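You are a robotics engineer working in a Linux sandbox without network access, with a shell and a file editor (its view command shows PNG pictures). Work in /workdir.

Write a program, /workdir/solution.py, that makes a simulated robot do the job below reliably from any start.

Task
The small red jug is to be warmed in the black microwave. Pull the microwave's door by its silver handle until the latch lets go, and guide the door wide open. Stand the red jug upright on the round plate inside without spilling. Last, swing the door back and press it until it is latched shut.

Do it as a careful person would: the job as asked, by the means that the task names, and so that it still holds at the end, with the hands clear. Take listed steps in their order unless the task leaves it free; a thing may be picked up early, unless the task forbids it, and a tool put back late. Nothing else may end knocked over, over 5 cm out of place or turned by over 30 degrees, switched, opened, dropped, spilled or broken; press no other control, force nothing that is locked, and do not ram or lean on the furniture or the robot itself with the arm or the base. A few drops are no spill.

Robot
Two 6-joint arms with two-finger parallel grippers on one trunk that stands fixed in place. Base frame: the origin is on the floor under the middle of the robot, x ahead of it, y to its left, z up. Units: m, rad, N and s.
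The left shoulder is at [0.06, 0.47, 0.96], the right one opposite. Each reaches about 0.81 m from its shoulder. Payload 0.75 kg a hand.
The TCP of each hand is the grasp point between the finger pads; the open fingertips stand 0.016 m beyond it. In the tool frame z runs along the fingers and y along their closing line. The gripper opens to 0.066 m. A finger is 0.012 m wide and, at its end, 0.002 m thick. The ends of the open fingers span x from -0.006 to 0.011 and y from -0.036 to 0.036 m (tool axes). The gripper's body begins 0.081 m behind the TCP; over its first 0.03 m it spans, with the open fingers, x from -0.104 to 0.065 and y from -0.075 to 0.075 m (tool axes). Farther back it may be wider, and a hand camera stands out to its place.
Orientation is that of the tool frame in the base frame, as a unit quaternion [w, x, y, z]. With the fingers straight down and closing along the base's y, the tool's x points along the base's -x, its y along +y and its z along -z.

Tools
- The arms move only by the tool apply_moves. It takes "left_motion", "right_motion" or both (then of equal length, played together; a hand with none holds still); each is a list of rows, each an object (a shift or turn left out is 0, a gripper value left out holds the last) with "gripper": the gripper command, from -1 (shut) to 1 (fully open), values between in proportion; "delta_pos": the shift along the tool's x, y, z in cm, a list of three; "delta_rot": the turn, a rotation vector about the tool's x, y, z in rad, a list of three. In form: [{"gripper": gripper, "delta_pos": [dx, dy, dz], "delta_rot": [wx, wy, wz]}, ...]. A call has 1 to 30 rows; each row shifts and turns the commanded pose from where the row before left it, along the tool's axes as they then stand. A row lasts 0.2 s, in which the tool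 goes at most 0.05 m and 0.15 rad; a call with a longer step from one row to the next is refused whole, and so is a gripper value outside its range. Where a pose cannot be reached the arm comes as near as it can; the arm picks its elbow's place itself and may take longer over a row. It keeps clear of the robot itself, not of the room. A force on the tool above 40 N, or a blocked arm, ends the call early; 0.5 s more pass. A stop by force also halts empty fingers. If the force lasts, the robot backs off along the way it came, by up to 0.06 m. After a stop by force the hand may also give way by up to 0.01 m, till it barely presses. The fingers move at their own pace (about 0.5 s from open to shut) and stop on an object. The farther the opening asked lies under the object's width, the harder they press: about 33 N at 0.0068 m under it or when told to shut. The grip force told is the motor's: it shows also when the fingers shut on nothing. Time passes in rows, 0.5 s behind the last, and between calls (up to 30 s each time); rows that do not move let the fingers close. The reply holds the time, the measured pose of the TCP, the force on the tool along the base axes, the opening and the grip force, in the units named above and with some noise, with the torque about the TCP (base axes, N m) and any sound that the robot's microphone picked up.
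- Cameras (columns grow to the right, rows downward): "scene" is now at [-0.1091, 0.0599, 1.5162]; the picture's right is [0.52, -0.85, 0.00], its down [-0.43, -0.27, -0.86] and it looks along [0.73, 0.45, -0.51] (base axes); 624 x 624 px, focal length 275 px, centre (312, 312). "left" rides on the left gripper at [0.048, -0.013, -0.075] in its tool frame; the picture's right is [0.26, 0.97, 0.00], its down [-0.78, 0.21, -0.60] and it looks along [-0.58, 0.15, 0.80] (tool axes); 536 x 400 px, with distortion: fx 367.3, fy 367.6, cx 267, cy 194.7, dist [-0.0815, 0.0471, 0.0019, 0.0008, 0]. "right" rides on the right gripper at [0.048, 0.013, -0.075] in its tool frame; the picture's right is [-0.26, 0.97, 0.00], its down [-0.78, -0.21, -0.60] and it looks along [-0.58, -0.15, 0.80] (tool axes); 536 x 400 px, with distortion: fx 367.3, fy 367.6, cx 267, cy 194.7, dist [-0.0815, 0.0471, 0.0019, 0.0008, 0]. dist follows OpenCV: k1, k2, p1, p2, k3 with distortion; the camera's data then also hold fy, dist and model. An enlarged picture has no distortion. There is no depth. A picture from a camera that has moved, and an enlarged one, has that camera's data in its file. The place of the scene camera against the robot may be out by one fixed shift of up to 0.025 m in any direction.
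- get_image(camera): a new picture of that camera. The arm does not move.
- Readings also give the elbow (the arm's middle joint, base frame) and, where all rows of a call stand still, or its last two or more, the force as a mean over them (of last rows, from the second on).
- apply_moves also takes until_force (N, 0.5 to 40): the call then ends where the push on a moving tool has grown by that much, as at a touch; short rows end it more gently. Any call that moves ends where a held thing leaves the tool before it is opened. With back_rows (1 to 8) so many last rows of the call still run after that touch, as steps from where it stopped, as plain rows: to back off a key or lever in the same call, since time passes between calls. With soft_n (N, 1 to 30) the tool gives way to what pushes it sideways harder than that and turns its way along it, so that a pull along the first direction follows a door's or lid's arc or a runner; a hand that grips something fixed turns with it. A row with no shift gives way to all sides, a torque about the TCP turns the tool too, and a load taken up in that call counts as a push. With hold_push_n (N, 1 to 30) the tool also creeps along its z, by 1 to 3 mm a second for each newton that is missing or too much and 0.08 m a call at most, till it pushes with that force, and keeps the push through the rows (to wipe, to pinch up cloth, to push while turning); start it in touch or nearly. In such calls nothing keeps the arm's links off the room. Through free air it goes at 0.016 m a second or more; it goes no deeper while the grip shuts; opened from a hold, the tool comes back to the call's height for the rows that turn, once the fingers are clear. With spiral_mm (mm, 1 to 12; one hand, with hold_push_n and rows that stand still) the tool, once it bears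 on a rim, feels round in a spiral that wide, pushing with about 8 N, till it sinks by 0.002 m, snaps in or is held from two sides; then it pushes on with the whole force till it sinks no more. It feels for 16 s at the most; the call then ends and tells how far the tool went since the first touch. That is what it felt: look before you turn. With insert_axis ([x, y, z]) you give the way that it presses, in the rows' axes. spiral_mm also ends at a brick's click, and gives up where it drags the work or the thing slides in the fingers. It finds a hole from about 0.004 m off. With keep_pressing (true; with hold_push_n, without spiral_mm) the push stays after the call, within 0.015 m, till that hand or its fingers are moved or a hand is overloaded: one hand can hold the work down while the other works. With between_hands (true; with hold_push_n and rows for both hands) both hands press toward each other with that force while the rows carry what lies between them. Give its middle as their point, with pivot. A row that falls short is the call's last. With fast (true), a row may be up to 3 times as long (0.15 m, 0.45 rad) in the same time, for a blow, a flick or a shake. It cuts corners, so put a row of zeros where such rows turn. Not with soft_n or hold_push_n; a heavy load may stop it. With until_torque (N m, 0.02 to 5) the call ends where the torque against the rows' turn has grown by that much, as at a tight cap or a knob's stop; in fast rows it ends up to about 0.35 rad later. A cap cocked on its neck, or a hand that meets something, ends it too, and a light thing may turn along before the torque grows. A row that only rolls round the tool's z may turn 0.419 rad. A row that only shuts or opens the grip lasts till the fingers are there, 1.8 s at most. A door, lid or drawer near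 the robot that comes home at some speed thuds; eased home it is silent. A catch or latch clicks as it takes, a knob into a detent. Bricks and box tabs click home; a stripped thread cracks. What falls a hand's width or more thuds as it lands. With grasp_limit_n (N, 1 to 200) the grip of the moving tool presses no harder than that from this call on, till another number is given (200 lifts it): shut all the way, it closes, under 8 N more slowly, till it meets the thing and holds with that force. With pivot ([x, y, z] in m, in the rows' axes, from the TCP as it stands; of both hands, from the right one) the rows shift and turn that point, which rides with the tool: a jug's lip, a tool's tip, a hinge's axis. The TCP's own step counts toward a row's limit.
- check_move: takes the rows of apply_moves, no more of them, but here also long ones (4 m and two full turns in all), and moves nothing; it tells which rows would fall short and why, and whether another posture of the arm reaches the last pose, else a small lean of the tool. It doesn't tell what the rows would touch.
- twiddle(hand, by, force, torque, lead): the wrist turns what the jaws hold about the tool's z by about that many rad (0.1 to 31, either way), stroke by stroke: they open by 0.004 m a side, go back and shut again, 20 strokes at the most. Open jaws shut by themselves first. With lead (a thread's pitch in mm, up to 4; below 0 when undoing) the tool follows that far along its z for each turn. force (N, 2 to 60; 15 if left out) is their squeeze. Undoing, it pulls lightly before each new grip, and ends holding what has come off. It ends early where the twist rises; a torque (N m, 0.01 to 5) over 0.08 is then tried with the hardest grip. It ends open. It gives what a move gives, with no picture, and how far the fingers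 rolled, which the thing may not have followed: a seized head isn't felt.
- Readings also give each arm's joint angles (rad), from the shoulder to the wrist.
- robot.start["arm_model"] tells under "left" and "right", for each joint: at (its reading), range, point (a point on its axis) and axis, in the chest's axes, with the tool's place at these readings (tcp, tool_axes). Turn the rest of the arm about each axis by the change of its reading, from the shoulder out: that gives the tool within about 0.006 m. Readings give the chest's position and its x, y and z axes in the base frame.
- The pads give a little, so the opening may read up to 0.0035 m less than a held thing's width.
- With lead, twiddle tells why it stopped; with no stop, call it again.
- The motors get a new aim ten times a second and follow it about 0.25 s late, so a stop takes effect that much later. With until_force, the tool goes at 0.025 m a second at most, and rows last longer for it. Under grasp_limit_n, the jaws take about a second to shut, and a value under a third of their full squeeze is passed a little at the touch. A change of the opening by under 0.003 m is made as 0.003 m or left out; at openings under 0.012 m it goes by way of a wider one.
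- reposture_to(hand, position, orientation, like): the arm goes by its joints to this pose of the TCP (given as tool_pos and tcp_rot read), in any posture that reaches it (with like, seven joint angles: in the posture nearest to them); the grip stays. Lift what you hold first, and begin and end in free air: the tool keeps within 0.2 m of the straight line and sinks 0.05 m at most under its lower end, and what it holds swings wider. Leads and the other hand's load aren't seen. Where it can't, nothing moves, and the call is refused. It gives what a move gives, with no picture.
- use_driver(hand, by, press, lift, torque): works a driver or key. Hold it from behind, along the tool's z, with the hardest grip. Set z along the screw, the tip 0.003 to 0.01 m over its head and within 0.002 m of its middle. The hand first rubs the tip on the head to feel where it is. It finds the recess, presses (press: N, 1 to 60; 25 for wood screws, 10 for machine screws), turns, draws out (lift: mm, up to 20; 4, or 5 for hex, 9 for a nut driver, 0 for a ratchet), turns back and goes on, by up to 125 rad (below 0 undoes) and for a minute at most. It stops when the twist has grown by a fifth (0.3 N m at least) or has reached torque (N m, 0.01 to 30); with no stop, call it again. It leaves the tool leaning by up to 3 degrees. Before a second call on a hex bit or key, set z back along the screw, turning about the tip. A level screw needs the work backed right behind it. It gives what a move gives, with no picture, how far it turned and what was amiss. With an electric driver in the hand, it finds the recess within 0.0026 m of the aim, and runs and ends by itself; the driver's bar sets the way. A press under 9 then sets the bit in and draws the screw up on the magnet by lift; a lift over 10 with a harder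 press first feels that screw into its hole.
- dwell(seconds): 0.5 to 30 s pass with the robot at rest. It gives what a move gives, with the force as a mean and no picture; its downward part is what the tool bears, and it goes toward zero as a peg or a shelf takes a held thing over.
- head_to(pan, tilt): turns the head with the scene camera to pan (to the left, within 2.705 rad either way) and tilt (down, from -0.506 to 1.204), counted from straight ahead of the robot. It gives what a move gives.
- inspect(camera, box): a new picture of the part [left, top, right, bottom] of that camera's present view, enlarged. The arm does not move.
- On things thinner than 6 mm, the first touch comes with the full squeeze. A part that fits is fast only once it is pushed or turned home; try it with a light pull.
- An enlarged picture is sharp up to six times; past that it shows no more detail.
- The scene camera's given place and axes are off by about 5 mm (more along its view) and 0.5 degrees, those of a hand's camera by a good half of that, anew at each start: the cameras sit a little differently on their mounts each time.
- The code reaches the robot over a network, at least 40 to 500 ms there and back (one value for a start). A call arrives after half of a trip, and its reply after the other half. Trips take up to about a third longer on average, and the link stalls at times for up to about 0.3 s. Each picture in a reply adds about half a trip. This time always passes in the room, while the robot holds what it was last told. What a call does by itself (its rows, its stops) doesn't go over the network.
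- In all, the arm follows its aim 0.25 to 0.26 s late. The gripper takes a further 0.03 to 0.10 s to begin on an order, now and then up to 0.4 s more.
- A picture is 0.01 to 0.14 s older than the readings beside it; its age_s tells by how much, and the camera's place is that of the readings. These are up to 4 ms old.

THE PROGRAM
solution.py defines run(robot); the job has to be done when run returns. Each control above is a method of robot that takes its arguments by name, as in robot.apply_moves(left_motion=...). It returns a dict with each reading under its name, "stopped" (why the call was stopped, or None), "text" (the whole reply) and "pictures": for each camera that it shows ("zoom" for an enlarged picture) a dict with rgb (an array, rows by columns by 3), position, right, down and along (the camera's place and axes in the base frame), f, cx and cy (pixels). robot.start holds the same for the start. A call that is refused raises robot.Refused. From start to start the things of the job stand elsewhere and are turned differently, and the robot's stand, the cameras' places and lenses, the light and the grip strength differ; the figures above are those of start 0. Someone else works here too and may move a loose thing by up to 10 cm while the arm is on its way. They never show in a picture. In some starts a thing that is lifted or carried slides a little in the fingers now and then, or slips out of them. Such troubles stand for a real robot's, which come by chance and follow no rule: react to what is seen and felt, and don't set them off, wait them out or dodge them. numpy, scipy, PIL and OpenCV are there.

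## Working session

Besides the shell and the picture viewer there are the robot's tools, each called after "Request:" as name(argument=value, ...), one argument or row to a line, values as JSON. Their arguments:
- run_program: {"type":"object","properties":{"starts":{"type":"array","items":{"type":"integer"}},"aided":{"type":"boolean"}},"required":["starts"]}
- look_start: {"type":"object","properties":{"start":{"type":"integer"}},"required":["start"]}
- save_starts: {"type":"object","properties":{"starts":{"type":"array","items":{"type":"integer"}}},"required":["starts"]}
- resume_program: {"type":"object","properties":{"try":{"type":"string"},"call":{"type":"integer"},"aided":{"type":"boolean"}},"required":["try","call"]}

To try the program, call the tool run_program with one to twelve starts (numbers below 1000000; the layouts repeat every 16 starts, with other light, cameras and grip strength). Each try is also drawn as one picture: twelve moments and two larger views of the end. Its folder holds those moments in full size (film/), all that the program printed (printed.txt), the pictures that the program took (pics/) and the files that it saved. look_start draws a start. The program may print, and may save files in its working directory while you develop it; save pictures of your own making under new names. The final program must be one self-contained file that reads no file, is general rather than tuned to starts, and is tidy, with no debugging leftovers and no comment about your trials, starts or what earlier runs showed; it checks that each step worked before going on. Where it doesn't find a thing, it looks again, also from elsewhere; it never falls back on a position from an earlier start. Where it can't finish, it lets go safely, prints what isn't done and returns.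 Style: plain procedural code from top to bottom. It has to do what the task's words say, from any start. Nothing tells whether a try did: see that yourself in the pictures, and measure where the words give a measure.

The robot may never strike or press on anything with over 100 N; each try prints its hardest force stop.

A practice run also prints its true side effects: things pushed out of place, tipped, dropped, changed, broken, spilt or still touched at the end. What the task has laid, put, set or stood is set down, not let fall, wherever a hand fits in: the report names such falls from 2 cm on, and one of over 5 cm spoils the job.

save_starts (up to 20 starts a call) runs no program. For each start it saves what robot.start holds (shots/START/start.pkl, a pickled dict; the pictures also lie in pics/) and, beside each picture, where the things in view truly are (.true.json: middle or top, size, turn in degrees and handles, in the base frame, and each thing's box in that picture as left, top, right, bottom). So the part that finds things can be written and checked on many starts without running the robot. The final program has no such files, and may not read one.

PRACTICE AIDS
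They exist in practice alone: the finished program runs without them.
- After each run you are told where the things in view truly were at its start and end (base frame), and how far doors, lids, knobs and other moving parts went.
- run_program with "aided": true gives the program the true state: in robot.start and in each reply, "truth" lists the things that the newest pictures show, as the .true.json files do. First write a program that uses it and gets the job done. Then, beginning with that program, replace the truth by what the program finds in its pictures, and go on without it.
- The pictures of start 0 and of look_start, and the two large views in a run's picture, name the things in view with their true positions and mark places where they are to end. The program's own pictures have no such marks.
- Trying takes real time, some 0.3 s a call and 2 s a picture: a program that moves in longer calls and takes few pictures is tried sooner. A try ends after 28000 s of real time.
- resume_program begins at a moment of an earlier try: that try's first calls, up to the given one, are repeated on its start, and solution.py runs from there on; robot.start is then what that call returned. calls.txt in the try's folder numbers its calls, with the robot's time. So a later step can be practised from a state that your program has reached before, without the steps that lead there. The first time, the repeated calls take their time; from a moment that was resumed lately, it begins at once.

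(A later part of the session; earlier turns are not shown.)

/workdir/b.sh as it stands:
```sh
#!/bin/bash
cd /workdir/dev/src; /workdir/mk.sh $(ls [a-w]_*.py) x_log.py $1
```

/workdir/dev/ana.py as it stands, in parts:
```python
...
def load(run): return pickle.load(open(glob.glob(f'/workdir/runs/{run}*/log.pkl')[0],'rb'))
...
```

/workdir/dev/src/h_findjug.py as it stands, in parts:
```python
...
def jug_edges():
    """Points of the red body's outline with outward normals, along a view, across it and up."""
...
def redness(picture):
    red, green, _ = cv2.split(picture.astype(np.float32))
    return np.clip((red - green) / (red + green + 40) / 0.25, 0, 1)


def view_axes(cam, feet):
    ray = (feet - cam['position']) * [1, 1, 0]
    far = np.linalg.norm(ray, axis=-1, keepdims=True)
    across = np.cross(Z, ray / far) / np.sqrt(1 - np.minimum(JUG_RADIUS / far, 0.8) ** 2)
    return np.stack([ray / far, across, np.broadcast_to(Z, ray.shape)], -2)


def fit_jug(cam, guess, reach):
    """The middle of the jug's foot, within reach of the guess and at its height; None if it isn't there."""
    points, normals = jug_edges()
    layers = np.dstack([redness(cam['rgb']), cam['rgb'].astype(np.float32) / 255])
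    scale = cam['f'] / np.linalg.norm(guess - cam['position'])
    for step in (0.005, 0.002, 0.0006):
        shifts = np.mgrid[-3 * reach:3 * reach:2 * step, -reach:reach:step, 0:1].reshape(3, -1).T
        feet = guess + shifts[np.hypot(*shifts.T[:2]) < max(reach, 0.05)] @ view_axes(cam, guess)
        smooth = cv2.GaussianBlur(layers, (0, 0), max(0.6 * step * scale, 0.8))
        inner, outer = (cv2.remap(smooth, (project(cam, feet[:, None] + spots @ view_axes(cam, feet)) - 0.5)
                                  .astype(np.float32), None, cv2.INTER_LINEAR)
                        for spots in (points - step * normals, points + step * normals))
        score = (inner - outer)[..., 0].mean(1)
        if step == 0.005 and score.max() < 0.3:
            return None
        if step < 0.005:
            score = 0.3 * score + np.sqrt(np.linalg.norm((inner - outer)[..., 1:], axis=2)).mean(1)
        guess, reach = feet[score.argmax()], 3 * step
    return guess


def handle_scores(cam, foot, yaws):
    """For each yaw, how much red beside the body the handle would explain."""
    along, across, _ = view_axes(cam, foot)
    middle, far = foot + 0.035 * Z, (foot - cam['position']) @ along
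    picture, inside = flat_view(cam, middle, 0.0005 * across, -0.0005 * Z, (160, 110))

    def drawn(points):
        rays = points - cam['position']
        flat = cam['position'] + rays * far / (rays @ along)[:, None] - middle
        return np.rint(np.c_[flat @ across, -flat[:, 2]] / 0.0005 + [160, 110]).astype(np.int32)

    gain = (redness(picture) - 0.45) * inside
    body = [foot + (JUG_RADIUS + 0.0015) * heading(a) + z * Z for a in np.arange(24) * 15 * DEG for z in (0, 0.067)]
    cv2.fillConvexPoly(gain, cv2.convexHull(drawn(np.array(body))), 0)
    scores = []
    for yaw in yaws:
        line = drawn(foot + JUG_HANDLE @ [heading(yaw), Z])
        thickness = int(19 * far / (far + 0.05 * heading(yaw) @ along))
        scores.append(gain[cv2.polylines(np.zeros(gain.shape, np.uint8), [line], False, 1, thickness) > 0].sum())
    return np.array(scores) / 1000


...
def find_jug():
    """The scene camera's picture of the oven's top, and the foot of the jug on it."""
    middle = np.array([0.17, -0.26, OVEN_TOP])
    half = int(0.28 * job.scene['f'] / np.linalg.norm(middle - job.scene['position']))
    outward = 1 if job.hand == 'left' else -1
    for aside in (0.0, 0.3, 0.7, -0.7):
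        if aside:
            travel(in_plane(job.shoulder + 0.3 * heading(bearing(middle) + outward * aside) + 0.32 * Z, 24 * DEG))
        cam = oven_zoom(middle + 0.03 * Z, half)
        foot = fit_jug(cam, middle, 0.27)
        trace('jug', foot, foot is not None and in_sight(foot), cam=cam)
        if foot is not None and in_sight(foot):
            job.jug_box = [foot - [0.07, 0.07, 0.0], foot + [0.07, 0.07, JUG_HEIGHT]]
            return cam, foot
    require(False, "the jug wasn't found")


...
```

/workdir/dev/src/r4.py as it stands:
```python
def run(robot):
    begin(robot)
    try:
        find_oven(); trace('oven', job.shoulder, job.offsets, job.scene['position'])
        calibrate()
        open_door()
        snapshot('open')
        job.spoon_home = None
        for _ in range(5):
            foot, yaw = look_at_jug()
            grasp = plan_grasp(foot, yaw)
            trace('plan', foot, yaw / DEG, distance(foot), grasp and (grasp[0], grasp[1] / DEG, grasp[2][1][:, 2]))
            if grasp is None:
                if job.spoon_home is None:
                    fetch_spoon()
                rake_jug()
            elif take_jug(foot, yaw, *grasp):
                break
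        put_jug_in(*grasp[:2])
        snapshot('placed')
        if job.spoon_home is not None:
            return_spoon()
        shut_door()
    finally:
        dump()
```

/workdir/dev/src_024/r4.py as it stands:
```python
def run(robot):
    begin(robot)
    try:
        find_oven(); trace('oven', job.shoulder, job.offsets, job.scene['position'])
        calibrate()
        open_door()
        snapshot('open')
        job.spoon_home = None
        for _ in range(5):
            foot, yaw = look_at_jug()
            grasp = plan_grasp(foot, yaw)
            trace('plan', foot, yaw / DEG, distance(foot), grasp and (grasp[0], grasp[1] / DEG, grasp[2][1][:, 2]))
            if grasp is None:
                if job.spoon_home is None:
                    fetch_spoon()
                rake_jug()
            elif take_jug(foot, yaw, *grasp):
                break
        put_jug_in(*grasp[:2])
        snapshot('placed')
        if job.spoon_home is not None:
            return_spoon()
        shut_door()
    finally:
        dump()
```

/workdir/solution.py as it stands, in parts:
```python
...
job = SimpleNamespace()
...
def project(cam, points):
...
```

View /workdir/m.png

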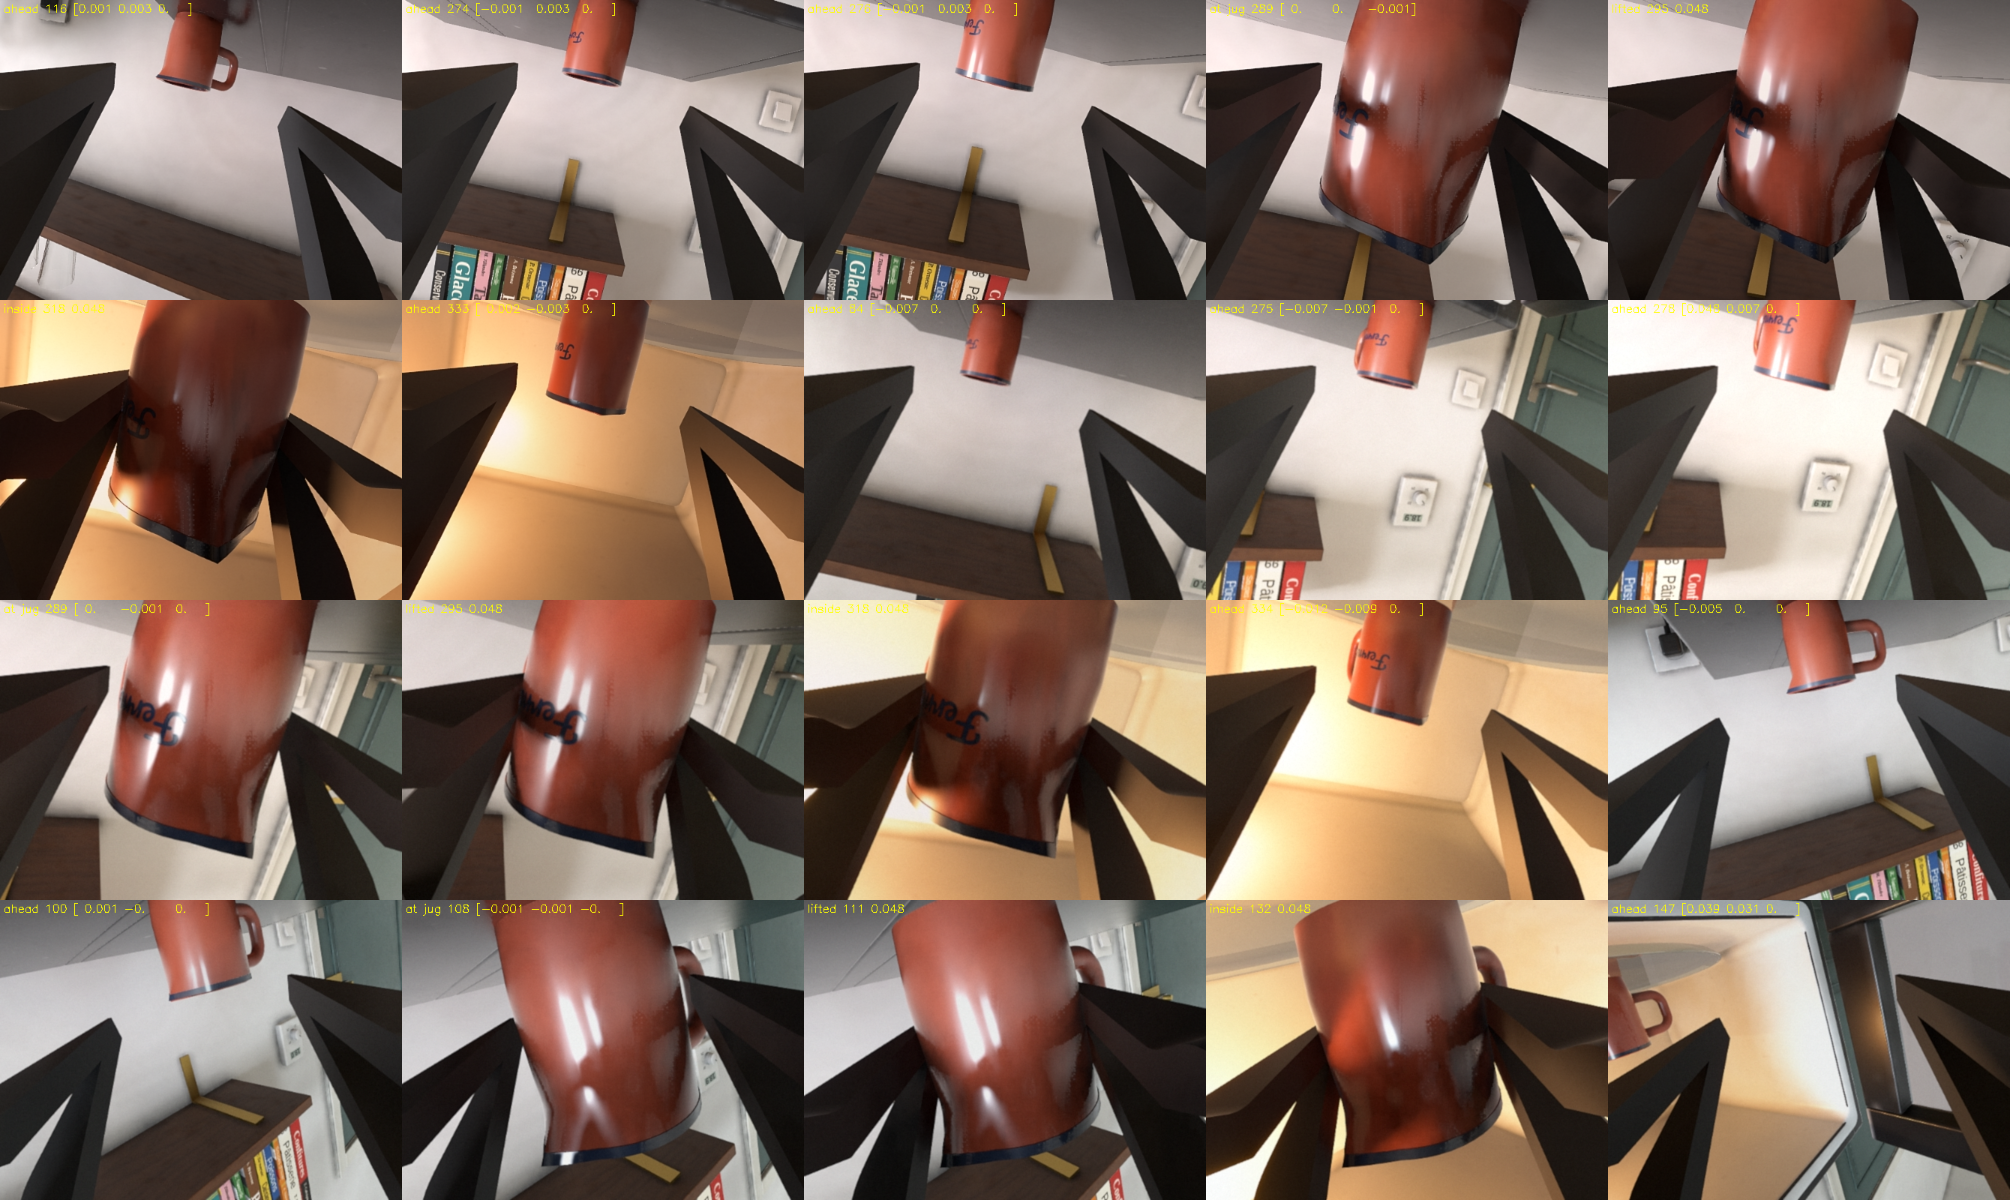

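```bash
cd /workdir/dev/src; python3 - <<'E'
p='h_findjug.py';s=open(p).read()
old=s[s.index('def fit_jug('):s.index('def handle_scores')]
new='''def fit_jug(cam, guess, reach):
    """The middle of the jug's foot, within reach of the guess and at its height; None if it isn't there."""
    points, normals = jug_edges()
    layers = np.dstack([redness(cam['rgb']), cam['rgb'].astype(np.float32) / 255])
    scale = cam['f'] / np.linalg.norm(guess - cam['position'])
    for step in (0.005, 0.002, 0.0006):
        shifts = np.mgrid[-3 * reach:3 * reach:2 * step, -reach:reach:step, 0:1].reshape(3, -1).T
        feet = guess + shifts[np.hypot(*shifts.T[:2]) < max(reach, 0.05)] @ view_axes(cam, guess)
        smooth = cv2.GaussianBlur(layers, (0, 0), max(0.6 * step * scale, 0.8))
        pixels = np.array([project(cam, feet[:, None] + (points + side * step * normals) @ view_axes(cam, feet)) - 0.5
                           for side in (-1, 1)], np.float32)
        inner, outer = (cv2.remap(smooth, spots, None, cv2.INTER_LINEAR) for spots in pixels)
        shown = np.all((pixels > 0) & (pixels < np.array(smooth.shape[1::-1]) - 1), axis=(0, 3))
        score = (inner - outer)[..., 0]
        if step < 0.005:
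            score = 0.3 * score + np.sqrt(np.linalg.norm((inner - outer)[..., 1:], axis=2))
        score = (score * shown).sum(1) / np.maximum(shown.sum(1), len(points) / 2)
        if step == 0.005 and score.max() < 0.3:
            return None
        guess, reach = feet[score.argmax()], 3 * step
    return guess


'''
s=s.replace(old,new).replace("half = int(0.28 *","half = int(0.32 *")
open(p,'w').write(s)
E
cd /workdir; ./b.sh r4.py; cat > dev/t21.py <<'E'
import sys,pickle,cv2,numpy as np
sys.path.insert(0,'/workdir')
from solution import *
np.set_printoptions(precision=4,suppress=True,linewidth=200)
for r in sys.argv[1:]:
    L=pickle.load(open(f'/workdir/runs/{r}/log.pkl','rb'));foot=None;placed=False
    for l in L:
        if l['tag']=='jug' and l['shown'][0] is not None:
            foot=l['shown'][0]; f2=fit_jug(l['cam'],np.array([.17,-.26,1.15]),.27); print(r,'scene',round(l['clock']),foot,None if f2 is None else f2-foot)
        if l['tag']=='carry': foot=l['shown'][0]
        if l['tag'] in('ahead','at jug'):
            cam=l['cam'];A=view_axes(cam,foot);out=[]
            for d in (0,.03,-.03):
                f=fit_jug(cam,foot+d*A[0],.02);out.append(None if f is None else (A@(f-foot))[:2])
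            print(r,l['tag'],round(l['clock']),*out)
E
python3 dev/t21.py 024_start16 024_start17 019_start31
```

```text
024_start16 scene 106 [ 0.1607 -0.4533  1.15  ] [0. 0. 0.]
024_start16 scene 116 [ 0.1607 -0.4533  1.15  ] [0. 0. 0.]
024_start16 ahead 116 [0.0002 0.0034] [0.0014 0.0034] [0.0002 0.0028]
024_start16 scene 213 [ 0.1607 -0.4533  1.15  ] [0. 0. 0.]
024_start16 scene 218 [ 0.1608 -0.4535  1.15  ] [ 0.0002 -0.0001  0.    ]
024_start16 scene 248 [ 0.0833 -0.1929  1.15  ] [0. 0. 0.]
024_start16 scene 268 [ 0.0844 -0.1924  1.15  ] [0. 0. 0.]
024_start16 scene 274 [ 0.0844 -0.1924  1.15  ] [0. 0. 0.]
024_start16 ahead 274 [-0.0009  0.0032] [-0.0009  0.0032] [-0.0001  0.0032]
024_start16 ahead 276 [-0.0002  0.003 ] [0.0002 0.0031] [-0.0002  0.003 ]
024_start16 at jug 289 [0.0002 0.0027] [0.0002 0.0027] [0.0002 0.0027]
024_start16 ahead 333 [ 0.0014 -0.0033] [ 0.0014 -0.0032] [ 0.0014 -0.0033]
024_start17 scene 73 [ 0.2103 -0.3482  1.15  ] [0. 0. 0.]
024_start17 scene 84 [ 0.2103 -0.3482  1.15  ] [0. 0. 0.]
024_start17 ahead 84 [-0.007   0.0004] [-0.007   0.0004] [-0.007   0.0004]
024_start17 scene 190 [ 0.2103 -0.3482  1.15  ] [0. 0. 0.]
024_start17 scene 200 [ 0.2605 -0.3313  1.15  ] [0. 0. 0.]
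024_start17 scene 200 [ 0.2093 -0.3484  1.15  ] [0. 0. 0.]
024_start17 scene 205 [ 0.2661 -0.3293  1.15  ] [0. 0. 0.]
024_start17 scene 205 [ 0.2461 -0.3364  1.15  ] [0. 0. 0.]
024_start17 scene 208 [ 0.2427 -0.3374  1.15  ] [0. 0. 0.]
024_start17 scene 243 [ 0.0726 -0.0829  1.15  ] [0. 0. 0.]
024_start17 scene 268 [ 0.075  -0.0814  1.15  ] [0. 0. 0.]
024_start17 scene 275 [ 0.0739 -0.0821  1.15  ] [0. 0. 0.]
024_start17 ahead 275 [-0.0062 -0.001 ] [-0.0062 -0.001 ] [-0.0062 -0.001 ]
024_start17 ahead 278 [-0.003  -0.0004] [-0.003  -0.0004] [-0.003  -0.0004]
024_start17 at jug 289 [-0.0022 -0.0004] [-0.0022 -0.0004] [-0.0022  0.0002]
024_start17 ahead 334 [-0.0125 -0.0085] [-0.0125 -0.0085] [-0.0125 -0.0085]
019_start31 scene 84 [ 0.1078 -0.3771  1.15  ] [0. 0. 0.]
019_start31 scene 95 [ 0.1078 -0.3771  1.15  ] [0. 0. 0.]
019_start31 ahead 95 [-0.0046  0.0004] [-0.0046  0.0004] [-0.0046  0.0004]
019_start31 ahead 100 [-0.0342  0.0049] [-0.0519  0.0076] [-0.0342  0.0049]
019_start31 at jug 108 [-0.0022  0.0004] [-0.0022  0.0004] [-0.033  -0.0098]
019_start31 ahead 147 [-0.001  -0.0028] [-0.001  -0.0028] [-0.001  -0.0028]
```

```bash
cd /workdir; cat > dev/t22.py <<'E'
import sys,pickle,cv2,numpy as np
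sys.path.insert(0,'/workdir')
from solution import *
np.set_printoptions(precision=3,suppress=True,linewidth=200)
L=pickle.load(open(f'/workdir/runs/019_start31/log.pkl','rb'))
l=[l for l in L if l['tag']=='ahead'][1];cam=l['cam'];foot=np.array([.1078,-.3771,1.15])
f=fit_jug(cam,foot,.02);im=cv2.resize(cam['rgb'],None,fx=2,fy=2);P,N=jug_edges()
for g,c in((foot,(0,255,0)),(f,(0,0,255))):
    for u in project(cam,g+P@view_axes(cam,g)): cv2.circle(im,(2*u).astype(int),3,c,-1)
r=cv2.resize((redness(cam['rgb'])*255).astype(np.uint8),None,fx=2,fy=2)
cv2.imwrite('m.png',np.hstack([im[...,::-1],np.dstack([r]*3)]))
E
python3 dev/t22.py
```

```text
(no output)
```

View /workdir/m.png

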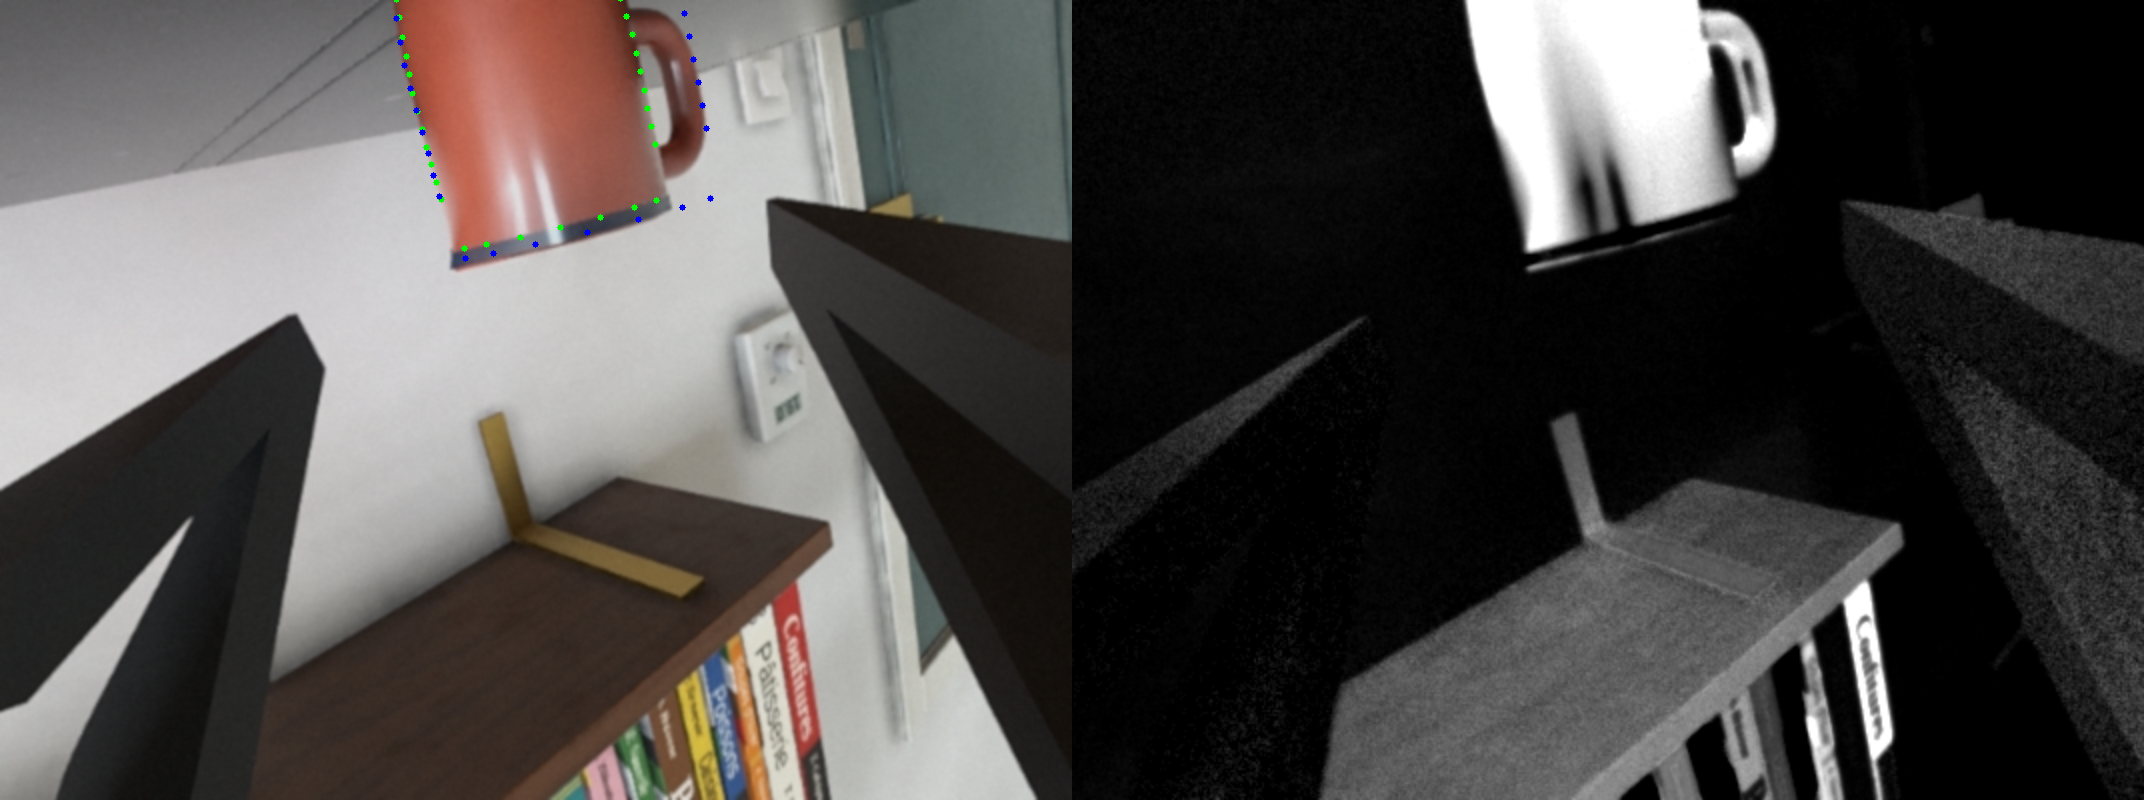

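```bash
cd /workdir/dev/src; python3 - <<'E'
p='h_findjug.py';s=open(p).read()
old=s[s.index('def fit_jug('):s.index('def handle_scores')]
new='''def fit_jug(cam, guess, reach):
    """The middle of the jug's foot, within reach of the guess and at its height; None if it isn't there."""
    points, normals = jug_edges()
    layers = np.dstack([redness(cam['rgb']), cam['rgb'].astype(np.float32) / 255])
    scale = cam['f'] / np.linalg.norm(guess - cam['position'])
    for step in (0.005, 0.002, 0.0006)[reach < 0.02:]:
        shifts = np.mgrid[-3 * reach:3 * reach:2 * step, -reach:reach:step, 0:1].reshape(3, -1).T
        feet = guess + shifts[np.hypot(*shifts.T[:2]) < max(reach, 0.02)] @ view_axes(cam, guess)
        smooth = cv2.GaussianBlur(layers, (0, 0), max(0.6 * step * scale, 0.8))
        pixels = np.array([project(cam, feet[:, None] + (points + side * step * normals) @ view_axes(cam, feet)) - 0.5
                           for side in (-1, 1)], np.float32)
        inner, outer = (cv2.remap(smooth, spots, None, cv2.INTER_LINEAR) for spots in pixels)
        shown = np.all((pixels > 0) & (pixels < np.array(smooth.shape[1::-1]) - 1), axis=(0, 3))
        weight = shown / np.maximum(shown.sum(1, keepdims=True), len(points) / 2)
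        score = ((inner - outer)[..., 0] * weight).sum(1)
        job.dbg = score.max() if step == 0.002 else getattr(job, 'dbg', 0)
        if step == 0.002 and score.max() < 0.0:
            return None
        if step < 0.005:
            score = 0.3 * score + (np.sqrt(np.linalg.norm((inner - outer)[..., 1:], axis=2)) * weight).sum(1)
        guess, reach = feet[score.argmax()], 3 * step
    return guess


'''
s=s.replace(old,new)
open(p,'w').write(s)
E
cd /workdir; ./b.sh r4.py; cat > dev/t21.py <<'E'
import sys,pickle,cv2,numpy as np
sys.path.insert(0,'/workdir')
from solution import *
np.set_printoptions(precision=3,suppress=True,linewidth=200)
for r in sys.argv[1:]:
    L=pickle.load(open(f'/workdir/runs/{r}/log.pkl','rb'));foot=None;placed=False
    for l in L:
        if l['tag']=='jug' and l['shown'][0] is not None:
            foot=l['shown'][0]; f2=fit_jug(l['cam'],np.array([.17,-.26,1.15]),.27); print(r,'scene',round(l['clock']),foot,None if f2 is None else f2-foot,'%.2f'%job.dbg)
        if l['tag']=='carry': foot=l['shown'][0]
        if l['tag'] in('ahead','at jug'):
            cam=l['cam'];A=view_axes(cam,foot);out=[]
            for d in ((0,0),(.03,0),(-.03,0),(-.06,0),(0,.015),(0,-.015),(0,.03)):
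                g=foot+d@A[:2];f=fit_jug(cam,g,.01);out.append(None if f is None else '%s %.2f'%((1000*A@(f-g))[:2].round().astype(int),job.dbg))
            print(r,l['tag'],round(l['clock']),*out)
E
python3 dev/t21.py 024_start16 024_start17 019_start31; ls dev/jugs.pkl; cat dev/jugdata.py | head -40
```

```text
024_start16 scene 106 [ 0.161 -0.453  1.15 ] [0. 0. 0.] 0.56
024_start16 scene 116 [ 0.161 -0.453  1.15 ] [0. 0. 0.] 0.56
024_start16 ahead 116 [1 3] 0.50 [-29   3] 0.41 [31  3] 0.40 [-3  9] 0.23 [  1 -12] 0.43 [-26  15] 0.10 [ 2 -5] 0.20
024_start16 scene 213 [ 0.161 -0.453  1.15 ] [0. 0. 0.] 0.55
024_start16 scene 218 [ 0.161 -0.454  1.15 ] [0.001 0.    0.   ] 0.31
024_start16 scene 248 [ 0.083 -0.193  1.15 ] [0. 0. 0.] 0.52
024_start16 scene 268 [ 0.084 -0.192  1.15 ] [0. 0. 0.] 0.56
024_start16 scene 274 [ 0.084 -0.192  1.15 ] [0. 0. 0.] 0.56
024_start16 ahead 274 [-1  3] 0.70 [-30   3] 0.49 [30  3] 0.56 [-13  -6] 0.32 [ -1 -12] 0.47 [ 1 -2] 0.11 [  4 -16] 0.09
024_start16 ahead 276 [-1  3] 0.64 [-30   3] 0.52 [30  3] 0.50 [17 -4] 0.48 [ -1 -13] 0.45 [-33  -3] 0.18 [-34 -17] 0.14
024_start16 at jug 289 [-1  3] 0.50 [-31   3] 0.25 [30  3] 0.36 [ 12 -14] 0.30 [  0 -14] 0.34 [-32   8] 0.18 [-27 -22] 0.12
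024_start16 ahead 333 [ 1 -3] 0.37 [-29  -3] 0.33 [ 0 -7] 0.22 [29 -8] 0.18 [-27 -14] 0.08 [ 1 12] 0.25 [-10 -18] 0.06
024_start17 scene 73 [ 0.21  -0.348  1.15 ] [0. 0. 0.] 0.51
024_start17 scene 84 [ 0.21  -0.348  1.15 ] [0. 0. 0.] 0.51
024_start17 ahead 84 [-7  0] 0.56 [-36   0] 0.31 [23  0] 0.56 [ 3 -5] 0.32 [ -7 -15] 0.16 [-18  -5] 0.12 [-15 -18] 0.06
024_start17 scene 190 [ 0.21  -0.348  1.15 ] [0. 0. 0.] 0.51
024_start17 scene 200 [ 0.261 -0.331  1.15 ] [0. 0. 0.] 0.37
024_start17 scene 200 [ 0.209 -0.348  1.15 ] [0.054 0.018 0.   ] 0.38
024_start17 scene 205 [ 0.266 -0.329  1.15 ] [0. 0. 0.] 0.32
024_start17 scene 205 [ 0.246 -0.336  1.15 ] [0.021 0.007 0.   ] 0.32
024_start17 scene 208 [ 0.243 -0.337  1.15 ] [0. 0. 0.] 0.28
024_start17 scene 243 [ 0.073 -0.083  1.15 ] [0.001 0.    0.   ] 0.45
024_start17 scene 268 [ 0.075 -0.081  1.15 ] [-0.001 -0.     0.   ] 0.45
024_start17 scene 275 [ 0.074 -0.082  1.15 ] [-0.002 -0.001  0.   ] 0.34
024_start17 ahead 275 [-6 -1] 0.59 [-36  -1] 0.23 [24 -1] 0.57 [32 -3] 0.33 [ -7 -16] 0.13 [-7 14] 0.24 [-11 -11] 0.10
024_start17 ahead 278 [-3  0] 0.57 [-32  -1] 0.44 [28  0] 0.54 [34 -4] 0.38 [-1  4] 0.18 [ 1 14] 0.27 [  0 -11] 0.18
024_start17 at jug 289 [-2  0] 0.57 [-32   0] 0.26 [0 9] 0.36 [  6 -17] 0.31 [ -2 -16] 0.25 [-2 16] 0.21 [-23 -15] 0.18
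024_start17 ahead 334 [-12  -9] 0.40 [-29  -8] 0.26 [18 -9] 0.32 [-27   9] 0.18 [-18 -16] 0.08 [-12   6] 0.39 [21 15] 0.05
019_start31 scene 84 [ 0.108 -0.377  1.15 ] [0. 0. 0.] 0.64
019_start31 scene 95 [ 0.108 -0.377  1.15 ] [0. 0. 0.] 0.55
019_start31 ahead 95 [-5  0] 0.69 [-35   0] 0.29 [25  0] 0.64 [-9  8] 0.39 [-9 12] 0.24 [-6 15] 0.14 [-9 -4] 0.32
019_start31 ahead 100 [-2  0] 0.62 [-31   0] 0.53 [-3  5] 0.54 [26  5] 0.44 [ -1 -15] 0.27 [-1 15] 0.17 [-35   0] 0.17
019_start31 at jug 108 [-2  1] 0.46 [-31   1] 0.25 [ -3 -10] 0.35 [26 11] 0.36 [ -2 -16] 0.32 [-2 17] 0.14 [11 -6] 0.18
019_start31 ahead 147 [ 0 -3] 0.38 [-29  -3] 0.38 [-12  -6] 0.34 [18 -6] 0.26 [-18   6] 0.21 [-2 12] 0.25 [-17  -9] 0.21
dev/jugs.pkl
from stands import *
import solution as S,pickle
from marks import load,pics,frame,put
D=[]
for s in (16,17,18,21,22,24,27,31):
    L=load(f'010_start{s}');st=L[0][1];h='left' if s!=31 else 'right';job.robot=SimpleNamespace(start=st);job.reply=st;take_arm(h)
    P=pics(L);o,yaw=frame(L);zoom=[x for x in P if x[0]=='front'][0][2];T=about('z',-yaw)
    seen,fit,cost=find_marks(carried(zoom,-T@o,T),np.array([0.02,0.02,0.012,0.008,0.008,0.008]));F=frame_between(zoom,fit)
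    t=[t for t in st['truth'] if 'jug' in t['name']][0];jy=np.radians(t['yaw'])-yaw;c=T@(np.array(t['centre'])-o)-0.017*heading(jy);c[2]=1.15
    base=np.r_[-yaw,np.zeros(5),T@(job.read_shoulder-o),np.zeros(6)];job.offsets=base[:6];job.shoulder=base[6:9]
    def hp(cam):
        q=joints_for(frame_between(job.mount,cam),np.zeros(6),job.read_shoulder,False);return q
    views=[];TAGS=[]
    for tag,k,cam,r in P:
        if tag[0]=='v':
            q=hp(cam);sn,_,cs=find_marks({**carried(job.mount,*pose_of(q+job.offsets)),'rgb':cam['rgb']},np.array([.015]*3+[.04]*3))
            if len(sn)>1 and cs<15: views.append((q,sn));TAGS.append((tag,list(sn),round(cs,1)))
    tips=find_fingertips([x for x in P if x[0] in('j1','j2')][-1][2]);LK=LIKELY.copy();LK[6:9]=.001
    def misses(e):
        of,sh,ch=np.split(base+e*LK,[6,9]);lens=nudged(job.mount,ch)
        return np.concatenate([mark_misses(carried(lens,*pose_of(q+of,sh)),sn) for q,sn in views]+[(project(lens,t)-p)/1.2 for t,p in tips]+[e])
    f=least_squares(misses,np.zeros(15),loss='soft_l1');of,sh,ch=np.split(base+f.x*LK,[6,9]);lens=nudged(job.mount,ch)
    if f.cost>50: print(TAGS,f.fun.round(0))
    V={tag:({**carried(lens,*pose_of(hp(cam)+of,sh)),'rgb':cam['rgb']} if k!='zoom' else carried(cam,*F)) for tag,k,cam,r in P if tag[0]=='j'}
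    print(s,len(seen),round(cost,1),len(views),round(f.cost,1),c,np.degrees(jy));D.append((s,c,jy,V))
pickle.dump(D,open('jugs.pkl','wb'))
tiles=[]
for s,c,jy,V in D:
    if s in (24,27,31):
        row=[]
        for t in ('jug','j1'):
            im,_=flat_view(V[t],c+.035*Z+.015*heading(jy),.0002*heading(jy),-.0002*Z,(300,225));im=im.copy()
            for k in range(-4,8): cv2.line(im,(225+50*k,0),(225+50*k,450),(0,255,0) if k==0 else (0,120,0))
            for k in range(0,8): cv2.line(im,(0,400-50*k),(600,400-50*k),(0,255,0) if k==0 else (0,120,0))
            row.append(im)
        tiles.append(np.vstack(row))
put('a',np.hstack(tiles))
```

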